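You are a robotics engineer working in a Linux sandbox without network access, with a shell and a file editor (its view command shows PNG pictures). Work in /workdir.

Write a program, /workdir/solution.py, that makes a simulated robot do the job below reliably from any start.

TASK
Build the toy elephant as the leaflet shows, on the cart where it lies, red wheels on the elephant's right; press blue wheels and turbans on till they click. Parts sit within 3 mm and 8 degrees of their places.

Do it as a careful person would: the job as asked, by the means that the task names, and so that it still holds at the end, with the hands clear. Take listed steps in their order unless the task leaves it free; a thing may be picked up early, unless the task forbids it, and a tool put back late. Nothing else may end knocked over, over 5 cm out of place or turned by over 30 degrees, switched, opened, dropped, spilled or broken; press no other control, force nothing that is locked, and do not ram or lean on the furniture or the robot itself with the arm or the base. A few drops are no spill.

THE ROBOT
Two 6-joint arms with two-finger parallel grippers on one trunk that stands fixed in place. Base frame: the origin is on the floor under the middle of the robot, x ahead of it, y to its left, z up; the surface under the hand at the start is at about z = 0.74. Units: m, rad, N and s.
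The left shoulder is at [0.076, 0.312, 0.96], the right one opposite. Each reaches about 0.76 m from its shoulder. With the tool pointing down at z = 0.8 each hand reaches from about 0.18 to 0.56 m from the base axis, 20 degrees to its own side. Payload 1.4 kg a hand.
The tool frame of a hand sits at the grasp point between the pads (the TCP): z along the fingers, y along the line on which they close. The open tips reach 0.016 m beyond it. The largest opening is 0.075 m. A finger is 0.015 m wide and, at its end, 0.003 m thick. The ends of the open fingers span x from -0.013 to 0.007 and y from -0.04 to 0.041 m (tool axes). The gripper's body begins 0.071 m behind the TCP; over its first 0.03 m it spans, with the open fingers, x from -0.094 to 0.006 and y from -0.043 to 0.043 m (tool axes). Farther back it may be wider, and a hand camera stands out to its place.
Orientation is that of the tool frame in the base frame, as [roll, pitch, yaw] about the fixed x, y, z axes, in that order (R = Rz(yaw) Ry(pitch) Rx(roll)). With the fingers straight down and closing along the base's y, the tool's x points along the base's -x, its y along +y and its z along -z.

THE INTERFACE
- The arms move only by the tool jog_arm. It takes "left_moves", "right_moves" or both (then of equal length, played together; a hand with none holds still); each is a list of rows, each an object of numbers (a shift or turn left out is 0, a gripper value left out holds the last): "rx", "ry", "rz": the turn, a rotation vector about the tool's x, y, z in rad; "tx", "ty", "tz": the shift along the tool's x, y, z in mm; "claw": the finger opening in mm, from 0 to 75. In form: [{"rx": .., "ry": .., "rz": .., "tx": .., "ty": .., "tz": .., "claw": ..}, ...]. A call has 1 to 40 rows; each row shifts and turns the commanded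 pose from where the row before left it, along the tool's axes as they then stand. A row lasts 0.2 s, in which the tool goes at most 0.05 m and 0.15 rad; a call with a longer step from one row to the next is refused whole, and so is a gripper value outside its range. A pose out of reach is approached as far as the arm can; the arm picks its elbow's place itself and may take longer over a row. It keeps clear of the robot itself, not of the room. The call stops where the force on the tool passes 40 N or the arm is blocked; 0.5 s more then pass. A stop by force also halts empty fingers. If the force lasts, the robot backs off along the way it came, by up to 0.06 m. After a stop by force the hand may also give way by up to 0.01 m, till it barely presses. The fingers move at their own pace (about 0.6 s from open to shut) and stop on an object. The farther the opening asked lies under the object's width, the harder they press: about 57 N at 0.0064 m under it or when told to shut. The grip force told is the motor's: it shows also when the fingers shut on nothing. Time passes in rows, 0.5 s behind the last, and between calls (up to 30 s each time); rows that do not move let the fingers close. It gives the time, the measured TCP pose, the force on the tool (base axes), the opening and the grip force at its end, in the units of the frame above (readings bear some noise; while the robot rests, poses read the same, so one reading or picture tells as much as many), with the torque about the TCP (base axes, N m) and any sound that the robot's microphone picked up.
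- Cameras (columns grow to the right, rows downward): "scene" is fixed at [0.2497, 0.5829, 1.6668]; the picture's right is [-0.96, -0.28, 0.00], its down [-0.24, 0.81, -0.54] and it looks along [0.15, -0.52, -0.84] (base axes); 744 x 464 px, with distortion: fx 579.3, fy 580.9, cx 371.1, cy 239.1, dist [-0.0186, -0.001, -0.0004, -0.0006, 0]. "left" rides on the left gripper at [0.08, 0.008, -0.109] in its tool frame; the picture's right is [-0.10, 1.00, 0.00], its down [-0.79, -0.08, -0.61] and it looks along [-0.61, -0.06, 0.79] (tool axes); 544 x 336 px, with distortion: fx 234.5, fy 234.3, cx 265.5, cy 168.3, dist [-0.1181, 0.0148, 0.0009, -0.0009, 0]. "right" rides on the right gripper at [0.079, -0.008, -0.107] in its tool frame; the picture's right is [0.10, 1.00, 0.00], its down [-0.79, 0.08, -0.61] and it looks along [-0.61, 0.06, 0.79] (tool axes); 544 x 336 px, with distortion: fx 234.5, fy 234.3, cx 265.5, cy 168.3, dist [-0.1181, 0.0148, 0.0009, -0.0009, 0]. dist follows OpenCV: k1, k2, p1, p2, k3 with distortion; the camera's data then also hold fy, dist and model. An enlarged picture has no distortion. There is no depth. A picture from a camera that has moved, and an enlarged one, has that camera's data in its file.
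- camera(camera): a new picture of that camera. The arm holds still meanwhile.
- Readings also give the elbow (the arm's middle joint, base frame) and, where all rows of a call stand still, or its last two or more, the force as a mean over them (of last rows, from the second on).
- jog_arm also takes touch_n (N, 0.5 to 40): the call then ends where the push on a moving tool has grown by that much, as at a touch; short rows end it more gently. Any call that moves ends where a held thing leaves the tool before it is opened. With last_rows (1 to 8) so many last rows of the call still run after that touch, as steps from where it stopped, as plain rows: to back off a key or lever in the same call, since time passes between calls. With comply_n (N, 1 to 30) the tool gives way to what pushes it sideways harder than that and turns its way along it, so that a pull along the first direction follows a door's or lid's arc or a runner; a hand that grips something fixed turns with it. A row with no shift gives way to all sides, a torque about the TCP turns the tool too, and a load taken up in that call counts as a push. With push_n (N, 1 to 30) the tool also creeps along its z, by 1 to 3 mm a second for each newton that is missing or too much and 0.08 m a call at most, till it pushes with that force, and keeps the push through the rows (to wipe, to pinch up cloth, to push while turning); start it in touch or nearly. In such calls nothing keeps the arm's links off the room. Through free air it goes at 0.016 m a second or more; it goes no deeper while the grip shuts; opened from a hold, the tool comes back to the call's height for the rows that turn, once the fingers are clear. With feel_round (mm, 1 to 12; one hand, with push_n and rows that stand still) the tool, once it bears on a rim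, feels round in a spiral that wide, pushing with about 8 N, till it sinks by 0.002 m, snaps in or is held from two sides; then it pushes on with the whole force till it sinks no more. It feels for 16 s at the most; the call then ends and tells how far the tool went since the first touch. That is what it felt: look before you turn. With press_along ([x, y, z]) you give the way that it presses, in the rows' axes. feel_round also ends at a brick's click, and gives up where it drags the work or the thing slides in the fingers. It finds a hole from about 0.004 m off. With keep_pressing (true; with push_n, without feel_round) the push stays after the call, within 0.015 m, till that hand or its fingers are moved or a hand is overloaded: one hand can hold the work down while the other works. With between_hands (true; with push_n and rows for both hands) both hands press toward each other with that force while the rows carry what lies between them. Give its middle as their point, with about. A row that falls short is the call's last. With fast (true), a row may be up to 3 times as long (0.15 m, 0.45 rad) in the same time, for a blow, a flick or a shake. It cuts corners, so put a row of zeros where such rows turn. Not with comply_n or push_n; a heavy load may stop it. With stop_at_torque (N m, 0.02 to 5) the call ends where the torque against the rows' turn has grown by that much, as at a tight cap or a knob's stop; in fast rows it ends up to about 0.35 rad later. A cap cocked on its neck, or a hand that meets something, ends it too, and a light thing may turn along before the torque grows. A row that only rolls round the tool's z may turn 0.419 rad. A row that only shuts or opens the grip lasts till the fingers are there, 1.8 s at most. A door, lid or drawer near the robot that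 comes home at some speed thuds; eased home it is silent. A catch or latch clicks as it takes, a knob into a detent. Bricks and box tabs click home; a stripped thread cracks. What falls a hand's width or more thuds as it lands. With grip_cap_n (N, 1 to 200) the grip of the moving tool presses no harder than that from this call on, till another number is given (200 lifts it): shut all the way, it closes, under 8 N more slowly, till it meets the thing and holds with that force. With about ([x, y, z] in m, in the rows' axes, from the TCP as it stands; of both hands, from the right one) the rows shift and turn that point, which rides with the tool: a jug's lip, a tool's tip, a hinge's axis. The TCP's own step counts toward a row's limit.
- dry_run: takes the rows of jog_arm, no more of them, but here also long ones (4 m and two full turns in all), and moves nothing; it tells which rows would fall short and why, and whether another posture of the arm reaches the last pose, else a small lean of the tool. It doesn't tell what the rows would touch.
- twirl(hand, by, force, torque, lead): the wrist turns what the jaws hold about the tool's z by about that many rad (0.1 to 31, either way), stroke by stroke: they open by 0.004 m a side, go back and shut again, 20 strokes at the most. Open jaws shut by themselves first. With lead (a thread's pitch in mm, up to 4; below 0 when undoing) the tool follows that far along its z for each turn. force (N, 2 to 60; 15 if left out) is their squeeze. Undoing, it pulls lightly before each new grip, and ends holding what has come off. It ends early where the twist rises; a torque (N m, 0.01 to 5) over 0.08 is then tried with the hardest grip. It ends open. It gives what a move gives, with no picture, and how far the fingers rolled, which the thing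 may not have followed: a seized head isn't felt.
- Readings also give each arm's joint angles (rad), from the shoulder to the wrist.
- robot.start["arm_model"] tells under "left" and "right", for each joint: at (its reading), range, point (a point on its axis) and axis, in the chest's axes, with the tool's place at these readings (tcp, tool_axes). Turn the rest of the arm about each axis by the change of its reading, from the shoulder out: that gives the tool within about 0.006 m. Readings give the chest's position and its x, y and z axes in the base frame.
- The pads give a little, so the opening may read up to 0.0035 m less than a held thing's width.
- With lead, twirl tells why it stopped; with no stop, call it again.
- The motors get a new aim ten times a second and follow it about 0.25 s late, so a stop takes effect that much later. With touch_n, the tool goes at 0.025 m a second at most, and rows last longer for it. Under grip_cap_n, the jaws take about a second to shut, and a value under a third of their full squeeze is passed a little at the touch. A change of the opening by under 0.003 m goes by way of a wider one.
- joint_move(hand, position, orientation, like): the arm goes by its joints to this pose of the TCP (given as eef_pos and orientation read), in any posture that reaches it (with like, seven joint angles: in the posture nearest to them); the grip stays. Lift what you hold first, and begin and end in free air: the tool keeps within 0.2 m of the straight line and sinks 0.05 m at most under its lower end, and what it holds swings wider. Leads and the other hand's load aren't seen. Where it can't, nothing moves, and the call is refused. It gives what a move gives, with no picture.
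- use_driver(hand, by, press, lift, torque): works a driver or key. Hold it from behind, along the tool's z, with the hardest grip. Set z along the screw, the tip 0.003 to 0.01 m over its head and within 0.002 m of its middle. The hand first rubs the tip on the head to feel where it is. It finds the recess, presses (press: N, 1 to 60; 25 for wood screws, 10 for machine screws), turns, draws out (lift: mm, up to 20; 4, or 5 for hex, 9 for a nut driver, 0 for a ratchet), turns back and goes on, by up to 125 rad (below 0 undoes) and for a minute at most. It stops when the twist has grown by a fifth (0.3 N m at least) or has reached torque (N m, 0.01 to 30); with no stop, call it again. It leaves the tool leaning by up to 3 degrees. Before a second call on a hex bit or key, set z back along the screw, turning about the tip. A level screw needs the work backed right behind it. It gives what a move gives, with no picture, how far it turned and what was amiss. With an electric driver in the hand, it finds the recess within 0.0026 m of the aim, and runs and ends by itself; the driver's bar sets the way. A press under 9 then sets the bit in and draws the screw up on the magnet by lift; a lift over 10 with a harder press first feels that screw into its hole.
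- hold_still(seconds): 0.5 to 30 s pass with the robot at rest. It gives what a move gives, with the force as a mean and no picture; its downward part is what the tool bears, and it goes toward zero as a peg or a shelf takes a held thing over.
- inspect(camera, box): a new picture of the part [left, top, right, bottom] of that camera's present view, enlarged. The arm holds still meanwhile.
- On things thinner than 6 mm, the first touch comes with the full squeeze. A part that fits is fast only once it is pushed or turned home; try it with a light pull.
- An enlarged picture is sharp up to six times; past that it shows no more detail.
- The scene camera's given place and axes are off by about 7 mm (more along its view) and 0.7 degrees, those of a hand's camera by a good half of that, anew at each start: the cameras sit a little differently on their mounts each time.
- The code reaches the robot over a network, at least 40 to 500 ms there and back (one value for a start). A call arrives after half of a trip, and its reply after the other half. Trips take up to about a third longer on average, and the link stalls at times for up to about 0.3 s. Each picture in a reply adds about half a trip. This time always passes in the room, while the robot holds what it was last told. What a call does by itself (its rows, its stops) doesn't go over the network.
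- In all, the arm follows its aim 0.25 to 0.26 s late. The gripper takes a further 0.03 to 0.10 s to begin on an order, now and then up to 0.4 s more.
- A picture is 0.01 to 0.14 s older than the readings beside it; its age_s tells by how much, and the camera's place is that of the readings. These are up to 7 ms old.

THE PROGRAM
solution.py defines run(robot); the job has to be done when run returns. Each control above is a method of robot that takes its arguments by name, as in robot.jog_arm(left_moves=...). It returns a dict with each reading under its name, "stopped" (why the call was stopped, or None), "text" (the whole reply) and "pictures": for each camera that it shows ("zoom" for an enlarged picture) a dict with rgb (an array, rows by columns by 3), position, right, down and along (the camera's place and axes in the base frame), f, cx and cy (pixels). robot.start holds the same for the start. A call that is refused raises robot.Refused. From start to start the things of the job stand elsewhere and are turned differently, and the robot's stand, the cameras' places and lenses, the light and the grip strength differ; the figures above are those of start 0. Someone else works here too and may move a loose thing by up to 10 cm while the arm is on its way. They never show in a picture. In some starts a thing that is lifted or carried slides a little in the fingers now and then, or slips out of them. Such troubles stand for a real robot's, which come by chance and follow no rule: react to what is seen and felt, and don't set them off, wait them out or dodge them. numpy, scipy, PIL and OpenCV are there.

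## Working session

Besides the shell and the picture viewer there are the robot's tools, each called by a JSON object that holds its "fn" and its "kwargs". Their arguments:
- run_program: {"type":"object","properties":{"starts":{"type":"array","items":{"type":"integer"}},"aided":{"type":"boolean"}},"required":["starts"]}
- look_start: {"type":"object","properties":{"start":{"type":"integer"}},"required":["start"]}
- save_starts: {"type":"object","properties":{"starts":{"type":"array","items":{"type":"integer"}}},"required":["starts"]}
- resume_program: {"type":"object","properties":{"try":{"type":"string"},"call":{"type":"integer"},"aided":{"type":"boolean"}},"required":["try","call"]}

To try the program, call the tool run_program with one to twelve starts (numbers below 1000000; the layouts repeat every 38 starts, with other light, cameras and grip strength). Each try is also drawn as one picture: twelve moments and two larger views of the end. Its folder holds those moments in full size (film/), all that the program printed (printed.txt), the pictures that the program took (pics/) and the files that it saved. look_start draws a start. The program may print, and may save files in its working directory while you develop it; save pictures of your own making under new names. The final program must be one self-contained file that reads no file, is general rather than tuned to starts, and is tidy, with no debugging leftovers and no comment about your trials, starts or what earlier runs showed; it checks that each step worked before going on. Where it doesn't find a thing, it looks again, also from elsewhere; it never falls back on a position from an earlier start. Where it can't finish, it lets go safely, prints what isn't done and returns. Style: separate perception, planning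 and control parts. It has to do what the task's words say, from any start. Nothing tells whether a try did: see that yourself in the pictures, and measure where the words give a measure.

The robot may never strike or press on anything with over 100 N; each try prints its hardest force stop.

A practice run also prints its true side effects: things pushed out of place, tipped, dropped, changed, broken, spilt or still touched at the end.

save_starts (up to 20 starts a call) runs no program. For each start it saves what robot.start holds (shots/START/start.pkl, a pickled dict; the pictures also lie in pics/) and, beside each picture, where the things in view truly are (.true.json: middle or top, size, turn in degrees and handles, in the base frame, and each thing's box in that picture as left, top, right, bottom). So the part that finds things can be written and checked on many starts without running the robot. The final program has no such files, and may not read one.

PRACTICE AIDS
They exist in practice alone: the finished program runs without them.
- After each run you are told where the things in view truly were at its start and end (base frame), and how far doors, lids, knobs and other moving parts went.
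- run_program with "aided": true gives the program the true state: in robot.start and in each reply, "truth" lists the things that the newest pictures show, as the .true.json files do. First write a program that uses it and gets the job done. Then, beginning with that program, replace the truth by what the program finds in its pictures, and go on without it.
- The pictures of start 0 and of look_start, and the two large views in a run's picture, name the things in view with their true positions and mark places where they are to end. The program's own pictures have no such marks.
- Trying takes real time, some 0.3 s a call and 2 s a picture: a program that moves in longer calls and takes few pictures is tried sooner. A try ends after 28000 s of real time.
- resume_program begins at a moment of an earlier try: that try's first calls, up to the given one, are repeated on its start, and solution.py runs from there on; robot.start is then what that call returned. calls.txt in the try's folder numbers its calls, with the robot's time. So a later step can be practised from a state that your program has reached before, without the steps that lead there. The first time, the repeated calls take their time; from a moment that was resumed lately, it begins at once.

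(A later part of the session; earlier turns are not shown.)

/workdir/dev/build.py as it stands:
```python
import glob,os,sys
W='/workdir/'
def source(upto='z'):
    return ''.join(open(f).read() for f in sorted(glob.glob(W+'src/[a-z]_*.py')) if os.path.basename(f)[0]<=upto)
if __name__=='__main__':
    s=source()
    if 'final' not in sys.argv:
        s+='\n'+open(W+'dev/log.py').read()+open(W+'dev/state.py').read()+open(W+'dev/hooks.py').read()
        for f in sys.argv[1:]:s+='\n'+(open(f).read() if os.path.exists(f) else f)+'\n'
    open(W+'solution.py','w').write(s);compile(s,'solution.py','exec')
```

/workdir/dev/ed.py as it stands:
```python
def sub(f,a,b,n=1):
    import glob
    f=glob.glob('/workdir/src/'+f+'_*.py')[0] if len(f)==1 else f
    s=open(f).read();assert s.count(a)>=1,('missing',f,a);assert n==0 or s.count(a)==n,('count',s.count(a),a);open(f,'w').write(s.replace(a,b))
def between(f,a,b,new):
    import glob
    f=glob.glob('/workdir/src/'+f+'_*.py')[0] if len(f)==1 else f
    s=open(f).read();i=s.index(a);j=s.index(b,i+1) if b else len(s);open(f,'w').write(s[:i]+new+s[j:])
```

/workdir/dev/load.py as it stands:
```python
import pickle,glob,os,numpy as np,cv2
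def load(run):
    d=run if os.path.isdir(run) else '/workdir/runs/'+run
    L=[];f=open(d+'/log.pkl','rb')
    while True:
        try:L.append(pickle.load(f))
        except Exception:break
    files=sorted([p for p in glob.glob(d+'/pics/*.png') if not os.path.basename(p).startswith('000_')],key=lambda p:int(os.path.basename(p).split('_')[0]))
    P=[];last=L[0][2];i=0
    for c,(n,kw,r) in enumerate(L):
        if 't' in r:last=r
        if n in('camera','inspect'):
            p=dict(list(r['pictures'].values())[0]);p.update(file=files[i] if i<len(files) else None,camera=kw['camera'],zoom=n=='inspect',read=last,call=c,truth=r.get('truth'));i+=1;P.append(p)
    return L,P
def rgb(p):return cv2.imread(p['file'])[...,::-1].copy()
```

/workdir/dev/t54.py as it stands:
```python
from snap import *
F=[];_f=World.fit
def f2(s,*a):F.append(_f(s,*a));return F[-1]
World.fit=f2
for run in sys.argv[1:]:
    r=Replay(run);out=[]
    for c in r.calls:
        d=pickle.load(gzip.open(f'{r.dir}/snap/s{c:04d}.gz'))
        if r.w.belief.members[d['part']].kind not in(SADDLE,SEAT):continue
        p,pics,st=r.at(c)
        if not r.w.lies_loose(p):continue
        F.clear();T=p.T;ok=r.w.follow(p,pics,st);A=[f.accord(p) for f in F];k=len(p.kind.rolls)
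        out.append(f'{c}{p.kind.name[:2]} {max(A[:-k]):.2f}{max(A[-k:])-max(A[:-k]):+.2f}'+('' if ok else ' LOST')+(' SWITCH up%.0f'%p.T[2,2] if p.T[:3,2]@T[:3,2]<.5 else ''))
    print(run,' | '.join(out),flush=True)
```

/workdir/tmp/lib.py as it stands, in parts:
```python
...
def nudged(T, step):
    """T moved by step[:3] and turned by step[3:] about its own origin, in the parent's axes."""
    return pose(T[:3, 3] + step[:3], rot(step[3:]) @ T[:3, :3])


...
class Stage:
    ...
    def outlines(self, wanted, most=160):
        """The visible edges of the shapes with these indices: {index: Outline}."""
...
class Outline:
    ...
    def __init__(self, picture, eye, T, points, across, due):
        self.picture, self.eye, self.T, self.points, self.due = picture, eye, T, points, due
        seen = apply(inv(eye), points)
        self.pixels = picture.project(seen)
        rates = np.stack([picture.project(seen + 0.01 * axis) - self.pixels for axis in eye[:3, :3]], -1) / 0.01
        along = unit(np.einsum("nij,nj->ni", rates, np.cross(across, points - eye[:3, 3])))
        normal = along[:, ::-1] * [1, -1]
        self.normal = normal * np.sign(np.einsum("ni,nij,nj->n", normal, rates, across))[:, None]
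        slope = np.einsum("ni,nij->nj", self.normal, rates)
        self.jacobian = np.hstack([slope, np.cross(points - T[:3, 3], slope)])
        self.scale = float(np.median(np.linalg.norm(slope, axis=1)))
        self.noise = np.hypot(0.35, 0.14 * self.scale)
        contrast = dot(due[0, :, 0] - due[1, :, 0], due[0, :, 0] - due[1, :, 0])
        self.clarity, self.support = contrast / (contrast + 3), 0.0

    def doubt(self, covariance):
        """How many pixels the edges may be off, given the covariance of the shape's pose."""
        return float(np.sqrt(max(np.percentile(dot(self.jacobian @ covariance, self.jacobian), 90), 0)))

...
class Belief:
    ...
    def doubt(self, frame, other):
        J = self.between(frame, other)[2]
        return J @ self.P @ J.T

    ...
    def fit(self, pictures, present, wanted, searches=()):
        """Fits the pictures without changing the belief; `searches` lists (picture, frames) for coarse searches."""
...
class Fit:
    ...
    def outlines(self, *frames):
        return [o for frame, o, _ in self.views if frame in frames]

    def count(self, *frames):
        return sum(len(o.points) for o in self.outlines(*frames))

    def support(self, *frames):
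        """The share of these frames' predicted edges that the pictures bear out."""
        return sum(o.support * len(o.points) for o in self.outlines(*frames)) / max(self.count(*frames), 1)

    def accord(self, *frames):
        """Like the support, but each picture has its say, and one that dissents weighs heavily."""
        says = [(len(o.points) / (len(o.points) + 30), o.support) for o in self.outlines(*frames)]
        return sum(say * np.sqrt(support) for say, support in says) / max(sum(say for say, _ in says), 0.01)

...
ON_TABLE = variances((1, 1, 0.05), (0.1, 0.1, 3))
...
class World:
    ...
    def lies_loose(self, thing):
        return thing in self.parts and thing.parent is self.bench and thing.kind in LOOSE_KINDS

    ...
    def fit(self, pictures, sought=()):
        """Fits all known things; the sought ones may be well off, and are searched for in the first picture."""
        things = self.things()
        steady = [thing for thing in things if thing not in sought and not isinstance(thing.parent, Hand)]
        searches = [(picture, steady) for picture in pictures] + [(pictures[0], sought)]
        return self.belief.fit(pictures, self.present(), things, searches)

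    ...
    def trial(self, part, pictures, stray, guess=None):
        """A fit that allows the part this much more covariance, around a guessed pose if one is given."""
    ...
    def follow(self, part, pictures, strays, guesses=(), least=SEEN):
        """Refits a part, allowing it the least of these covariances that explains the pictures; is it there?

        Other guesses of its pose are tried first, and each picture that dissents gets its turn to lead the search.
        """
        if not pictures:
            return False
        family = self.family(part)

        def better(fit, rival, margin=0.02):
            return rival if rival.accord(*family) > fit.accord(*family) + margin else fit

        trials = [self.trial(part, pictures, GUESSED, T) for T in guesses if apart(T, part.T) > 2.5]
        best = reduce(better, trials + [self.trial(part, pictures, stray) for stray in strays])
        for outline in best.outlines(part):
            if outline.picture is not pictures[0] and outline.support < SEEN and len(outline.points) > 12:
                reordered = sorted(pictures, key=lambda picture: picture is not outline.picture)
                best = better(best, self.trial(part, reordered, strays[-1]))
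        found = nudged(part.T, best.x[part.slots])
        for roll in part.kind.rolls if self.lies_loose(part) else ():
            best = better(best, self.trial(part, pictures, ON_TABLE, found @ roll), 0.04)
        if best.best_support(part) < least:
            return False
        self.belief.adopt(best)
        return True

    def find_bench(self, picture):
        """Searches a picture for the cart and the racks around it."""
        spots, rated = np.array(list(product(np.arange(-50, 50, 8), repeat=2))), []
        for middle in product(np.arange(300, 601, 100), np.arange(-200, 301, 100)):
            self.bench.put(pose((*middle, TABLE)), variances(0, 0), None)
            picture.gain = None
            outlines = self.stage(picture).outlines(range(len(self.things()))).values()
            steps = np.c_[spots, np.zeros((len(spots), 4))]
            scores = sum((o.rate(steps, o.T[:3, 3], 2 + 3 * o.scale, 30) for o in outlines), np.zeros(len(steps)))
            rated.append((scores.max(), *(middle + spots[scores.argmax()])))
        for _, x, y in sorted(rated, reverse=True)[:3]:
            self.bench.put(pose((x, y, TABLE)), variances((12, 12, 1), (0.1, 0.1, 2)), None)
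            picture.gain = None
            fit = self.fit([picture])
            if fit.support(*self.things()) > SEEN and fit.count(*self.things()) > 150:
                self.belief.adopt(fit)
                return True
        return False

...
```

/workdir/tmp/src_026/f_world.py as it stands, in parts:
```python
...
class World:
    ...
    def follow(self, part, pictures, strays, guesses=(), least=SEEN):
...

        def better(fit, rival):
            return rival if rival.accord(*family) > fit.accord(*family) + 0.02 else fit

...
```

```bash
cd /workdir && cat > tmp/e.py <<'E'
from ed import *
sub('f','''        found = nudged(part.T, best.x[part.slots])
        for roll in part.kind.rolls if self.lies_loose(part) else ():
            best = better(best, self.trial(part, pictures, ON_TABLE, found @ roll), 0.04)
''','''        if self.lies_loose(part):
            best = self.best_roll(part, pictures, best)
''')
sub('f','''        def better(fit, rival, margin=0.02):
            return rival if rival.accord(*family) > fit.accord(*family) + margin else fit''','''        def better(fit, rival):
            return rival if rival.accord(*family) > fit.accord(*family) + 0.02 else fit''')
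sub('f','''    def find_bench(self''','''    def best_roll(self, part, pictures, best):
        """The best fit of a part that might lie on another face; the usual one has the benefit of the doubt."""
        found = nudged(part.T, best.x[part.slots])
        for T in (found @ roll for roll in part.kind.rolls):
            rival = self.trial(part, pictures, ON_TABLE, T)
            more, lead = np.subtract(rival.tally(part), best.tally(part))
            if more > 0 and lead > (-0.1 if T[2, 2] > 0.9 else 0.13):
                best = rival
        return best

    def find_bench(self''')
sub('e','''    def support(self, *frames):''','''    def tally(self, frame):
        """The number and the share of the frame's edge points that the pictures bear out, faint or clear."""
        borne_out = sum(o.weights.sum() for o in self.outlines(frame))
        return borne_out, borne_out / max(self.count(frame), 1)

    def support(self, *frames):''')
sub('/workdir/dev/t54.py',"{max(A[:-k]):.2f}{max(A[-k:])-max(A[:-k]):+.2f}","{max(f.tally(p)[1] for f in F[-k:])-F[0].tally(p)[1]:+.2f}")
E
PYTHONPATH=dev python tmp/e.py && cd dev && (python t54.py 026_start{57,43,47,51,3,6} > ../tmp/a.txt &  python t54.py 026_start{7,11,12,14,15,18} > ../tmp/b.txt; wait); cat ../tmp/a.txt ../tmp/b.txt; cat t48.py; cat t13.py
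```

```text
026_start57 95sa -0.04 LOST | 103se -0.02 | 110se -0.01 | 124se -0.01 | 444sa +0.32 SWITCH up1 | 450sa +0.35 SWITCH up1 | 468sa +0.43 SWITCH up1 | 491sa +0.23 SWITCH up1 | 498sa +0.14 SWITCH up1 | 513sa +0.08 LOST | 521sa +0.27 SWITCH up-0 | 529sa +0.25 SWITCH up-0 | 572sa +0.29 SWITCH up-0 | 590sa +0.26 SWITCH up-0 | 597sa +0.16 SWITCH up-0 | 628sa +0.29 SWITCH up-0 | 646sa +0.25 SWITCH up-0 | 651sa +0.18 SWITCH up-0 | 684sa +0.29 SWITCH up-0 | 702sa +0.26 SWITCH up-0 | 708sa +0.16 SWITCH up-0 | 741sa +0.29 SWITCH up-0
026_start43 413sa -0.35 | 417sa -0.35 | 459se +0.07 | 465se +0.07
026_start47 356sa -0.36 | 361sa -0.31 | 398se +0.03 | 403se -0.05
026_start51 430sa -0.32 | 437sa -0.26 | 476se +0.06 | 481se +0.06
026_start3 52sa -0.35 | 57sa -0.32 | 71sa -0.37 | 391sa -0.31 | 399sa -0.25 | 438se +0.03 | 443se +0.04
026_start6 330sa -0.36 | 334sa -0.27 | 382se +0.06 | 388se +0.07
026_start7 362sa -0.34 | 368sa -0.23 | 402se +0.07 | 405se +0.05
026_start11 393sa -0.34 | 398sa -0.27 | 439se +0.05 | 445se +0.06
026_start12 110sa -0.40 | 117sa -0.41 | 130sa -0.51 | 401sa -0.32 | 409sa -0.25 | 452se -0.00 | 456se +0.05
026_start14 
026_start15 395sa -0.28 | 402sa -0.28 | 442se +0.03 | 449se +0.04
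026_start18 36se +0.01 | 49se +0.00 | 54se +0.02 | 69se +0.03 | 422sa +0.31 | 442sa -0.30 | 445sa -0.22 | 484se +0.06 | 489se +0.07
from t13 import *
def random_world(seed):
    rng=np.random.default_rng(seed);n=int(rng.integers(20));w=true_world(n);B=w.bench.pose
    if not os.path.exists('/workdir/dev/poses.pkl'):
        pickle.dump([[apply(p.T,p.kind.centre) for p in true_world(k).parts] for k in range(20)],open('/workdir/dev/poses.pkl','wb'))
    poses=pickle.load(open('/workdir/dev/poses.pkl','rb'))
    loose=[p for p in w.parts if w.lies_loose(p)]
    for p in loose:p.known=False
    moved=loose[rng.integers(len(loose))]
    for p in loose:
        cl=Clutter(w);tree=cKDTree(cl.points[:,:2])
        while True:
            c=poses[rng.integers(20)][w.parts.index(p)][:2]+rng.normal(0,18,2)
            at=apply(B,(*c,0));r=min(norm(at[:2]-h.kinematics.base[:2]) for h in w.hands.values())
            if not 190<r<590 or at[0]<225 or at[0]>640:continue
            if p is moved:c=c+rng.uniform(40,100)*unit(rng.normal(size=2))
            p.T=pose((*c,0),rz(rng.uniform(0,7)))@p.kind.rests[0][0];pts=apply(p.pose,p.points)
            if tree.query(pts[:,:2])[0].min()>4 and pts[:,0].min()>195 and cl.room(Body([(p.kind.hulls,shifted(p.pose,5*Z))]),3)>2:break
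        p.known=True
    return w
if __name__=='__main__':
    for s in range(int(sys.argv[1]),int(sys.argv[2])):plan_all(random_world(s),s)
from off import *
def plan_all(w,n):
    pl=Planner(w);out=[];t00=time.time()
    for h in w.hands.values():put_hand(h,pl.rest_pose(h))
    for site in SITES:
        for it in range(7):
            t0=time.time();tag='';b=None
            if site.kind in(WHEEL,AXLE):
                b=pl.backing(site.base or site)
                tag='**NOBACK**' if b is None else f'b{b.cost:.1f}'
            t=pl.next_carry(site,b)
            if t is None:
                out.append(f'**FAIL {site.name}**');p=[p for p in w.parts if p.kind is site.kind and p.site is None][0];p.put(site.T,ON_TABLE,w.part_at(site.base));p.site=site;break
            if t.part.kind is not site.kind:tag='clear-'
            p=t.part;h=t.take.hand;[put_hand(k,pl.rest_pose(k)) for k in w.hands.values()]
            a=pl.route(h,shifted(t.take.tool,t.take.lead_out),t.take.opening);put_hand(h,t.take.tool,t.take.grip.width);p.put(inv(t.take.grip.T),ON_TABLE,h);h.held=p
            put_hand(h,shifted(t.take.tool,t.take.lead_in));b=pl.route(h,shifted(t.leave.tool,t.leave.lead_in),h.opening);put_hand(h,t.leave.tool);h.held=None
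            p.hand_to(w.part_at(site.base) if t.place.site else w.bench,ON_TABLE);p.site=t.place.site
            put_hand(h,shifted(t.leave.tool,t.leave.lead_out));c=pl.route(h,pl.rest_pose(h),t.leave.opening)
            if p.site:p.T=site.T
            out.append(f"{tag}{p.kind.name[:3]}:{h.name[0]}{t.cost:.1f}({lean(t.take.tool):.0f}{'s'*int(t.take.askew)},{lean(t.leave.tool):.0f}){'' if p.site else '>'}"+''.join(f'**NOPATH{k}**' for k,v in enumerate((a,b,c)) if v is None)+(f'[{time.time()-t0:.0f}s]' if time.time()-t0>5 else ''))
            if p.site:break
        else:out.append('**LOOP**');break
    print(n,w.bench.T[:2,3],f'{time.time()-t00:.0f}s',*[o for o in out if os.environ.get('ALL') or '*' in o or '>' in o],flush=True)
if __name__=='__main__':
    for n in map(int,sys.argv[1:]):plan_all(true_world(n),n)
```

```bash
cd /workdir && python dev/build.py 'MOST_SETBACKS=3' && (python dev/smoke.py 14 > tmp/a.txt 2>&1 & cd dev; python t48.py 124 125; ALL=1 python t13.py 14; wait); tail -5 tmp/a.txt
```

```text
124 [533.  80.] 153s clear-ele:l0.8(40,40)>[7s] clear-ele:r0.0(10,10)>[16s] ele:r3.8(10,10)>[5s]
14 [533.  80.] 60s b0.5axl:l0.4(0,0) b0.7axl:l0.9(0,30) b0.5whe:r1.6(40,40)[6s] clear-gua:r1.3(40,40)> b0.7whe:r2.8(-20,-36)[5s] ele:l1.1(40,40) ear:r5.6(50s,50) sad:l1.3(30,30) sea:l0.7(30,30) rid:l2.9(30,30) rid:l2.5(30,30) tur:l3.2(40,40) tur:r3.3(50,50) par:r7.1(32,29)> par:l3.6(59,-70)[6s] gua:l3.6(50,50)[6s] gua:l1.6(-20,-20)
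[268] EXC )
55s
```

```bash
cd /workdir && cat dev/smoke.py; cat dev/fake.py | head -70; find . -name trace.txt -newer tmp/e.py | head; 
```

```text
"""python smoke.py START [fail-prob] : runs solution.py on a perfect fake robot with stubbed vision (catches exceptions)"""
import os;os.environ['OPENBLAS_NUM_THREADS']='1'
import sys,pickle,glob,json,numpy as np,time
n=int(sys.argv[1]);PF=float(sys.argv[2]) if len(sys.argv)>2 else 0;rng=np.random.default_rng(n)
os.makedirs(f'/workdir/tmp/smoke{n}',exist_ok=True);os.chdir(f'/workdir/tmp/smoke{n}')
exec(compile(open('/workdir/solution.py').read(),'/workdir/solution.py','exec'),globals())
if '_G' in globals():_G.pics=False;_dump=lambda *a:None
src=open('/workdir/dev/off.py').read();exec(src[src.index('def truths'):src.index('def overlay')])
class Fake:
    class Refused(Exception):pass
    def __init__(s):
        s.start=pickle.load(open(f'/workdir/shots/{n}/start.pkl','rb'));s.start.setdefault('text','');s.T={h:tool_reading(s.start,h) for h in HANDS};s.w={h:75 for h in HANDS};s.t=0
    def camera(s,camera):return dict(pictures=s.start['pictures'],text='')
    def inspect(s,camera,box):return dict(pictures={'zoom':s.start['pictures'][camera]},text='')
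    def jog_arm(s,**k):
        r=dict(s.start,text='',stopped=None,heard='snap' if sys._getframe(3).f_code.co_name=='push' or sys._getframe(2).f_code.co_name=='push' else None)
        for h in HANDS:
            for row in k.get(h+'_moves',()):
                t,a=[row.get(c,0) for c in('tx','ty','tz')],[row.get(c,0) for c in('rx','ry','rz')];assert norm(t)<=50 and norm(a)<=.15
                s.T[h]=s.T[h]@pose(t,rot(a));s.t+=.2
                if 'claw' in row:s.w[h]=row['claw']+(6 if any(sys._getframe(i).f_code.co_name=='take' for i in(3,4,5,6)) else 0)
            r.update({h+'_eef_pos':s.T[h][:3,3]/1e3,h+'_orientation':Rotation.from_matrix(s.T[h][:3,:3]).as_euler('xyz'),h+'_gripper_width':s.w[h]/1e3,'t':s.t})
        if rng.random()<PF:r['stopped']='fake stop'
        return r
def _stub(self,pictures,present,wanted,searches=()):
    views=self.predict(pictures[:2],present,[f for f in searches[-1][1]] or [f for f in wanted if isinstance(f,Part)],np.zeros(len(self.P)))
    for _,o,_ in views:o.support=.9
    return Fit(np.zeros(len(self.P)),self.P.copy(),views)
Belief.fit=_stub;Arm.STIFFNESS=Arm.STIFFNESS*100;Arm.FRICTION=Arm.FRICTION*0;Arm.LOAD_FRICTION=0
def _survey(s):
    w=s.world;tr=truths(n);e=[t for t in tr if 'ears' in t['name']][0]['centre'];C=np.array([e[0]*1e3-100,e[1]*1e3+187,740]);w.bench.T=pose(C);w.leaflet.T=pickle.load(open('/workdir/dev/leaflets.pkl','rb'))[n]
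    for p in w.parts:
        if p.known:continue
        t=[t for t in tr if t['name'].endswith(p.kind.name)][0];tr.remove(t);c=np.array(t['centre'])*1e3-C
        p.T=pose((*c[:2],0),rz(rng.uniform(0,7) if p.kind is PARASOL else t['yaw']*DEG))@p.kind.rests[0][0];p.known=True
    for h in w.hands.values():s.mover.drive.run(h,[h.joints(s.planner.rest_pose(h))])
Lookout.survey=_survey
t0=time.time();run(Fake());sys.stdout.write(f'{time.time()-t0:.0f}s\n')
import sys,pickle;sys.path[:0]=['/workdir','/workdir/dev']
from load import *
import solution as S
for run in ['007_start3','007_start15']:
    L,P=load(run)
    class R:
        start=L[0][2];Refused=Exception;n=0
        def __getattr__(s,n):
            def f(**k):
                R.n+=1;d=dict(R.start);d['pictures']={c:dict(v,rgb=np.zeros((336,544,3))) for c,v in d['pictures'].items()};return d
            return f
    os.chdir('/tmp');S.run(R());print(R.n)
./tmp/smoke14/trace.txt
```

```bash
cd /workdir && tail -22 tmp/smoke14/trace.txt | cut -c1-200
```

```text
[262] ADVANCE saddle t=204 real=54 cpu=36
[263] !! 
[263] next_carry saddle None .
[263]  next_carry -> <saddle 1.3 to saddle>
[263] take saddle <left c0.2 z[0.0, -0.5, -0.87] x[-0.   0.9 -0.5] at[329.  153.5 781.3] o57>
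[264]  !! 
[265]  !! 
[266]  !! 
[267]  !! 
[268]  !! 
[268] EXC )
  File "/workdir/solution.py", line 1446, in best_roll
    more, lead = np.subtract(rival.tally(part), best.tally(part))
                             ~~~~~~~~~~~^^^^^^
  File "/workdir/solution.py", line 1169, in tally
    borne_out = sum(o.weights.sum() for o in self.outlines(frame))
  File "/workdir/solution.py", line 1169, in <genexpr>
    borne_out = sum(o.weights.sum() for o in self.outlines(frame))
                    ^^^^^^^^^
AttributeError: 'Outline' object has no attribute 'weights'

[268] END robot time 210.59999999999658 cpu 37
```

```bash
cd /workdir && cat > tmp/e.py <<'E'
from ed import *
sub('d','self.clarity, self.support = contrast / (contrast + 3), 0.0','self.clarity, self.weights, self.support = contrast / (contrast + 3), np.zeros(len(points)), 0.0')
E
PYTHONPATH=dev python tmp/e.py && python dev/build.py 'MOST_SETBACKS=3' && (python dev/smoke.py 14 > tmp/a.txt 2>&1 & python dev/smoke.py 48 0.01 > tmp/b.txt 2>&1; wait); tail -n 7 tmp/a.txt tmp/b.txt | cut -c1-200
```

```text
==> tmp/a.txt <==
[621] ## The elephant is built.
79s

==> tmp/b.txt <==
[0] EXC ~~~~~~~~~~~~^^
0s
```

```bash
cd /workdir && sed -i "s/leaflets.pkl','rb'))\[n\]/leaflets.pkl','rb'))[n%38]/" dev/smoke.py && python dev/smoke.py 48 0.01 | cut -c1-200; rm -rf runs/023_*; df -h /workdir | tail -1
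```

```text
[239] ## Setback at the elephant: fake stop
[601] ## Setback at the parasol: fake stop
[762] ## The elephant is built.
132s
/dev/vda        252G  6.4G   75G   8% /
```

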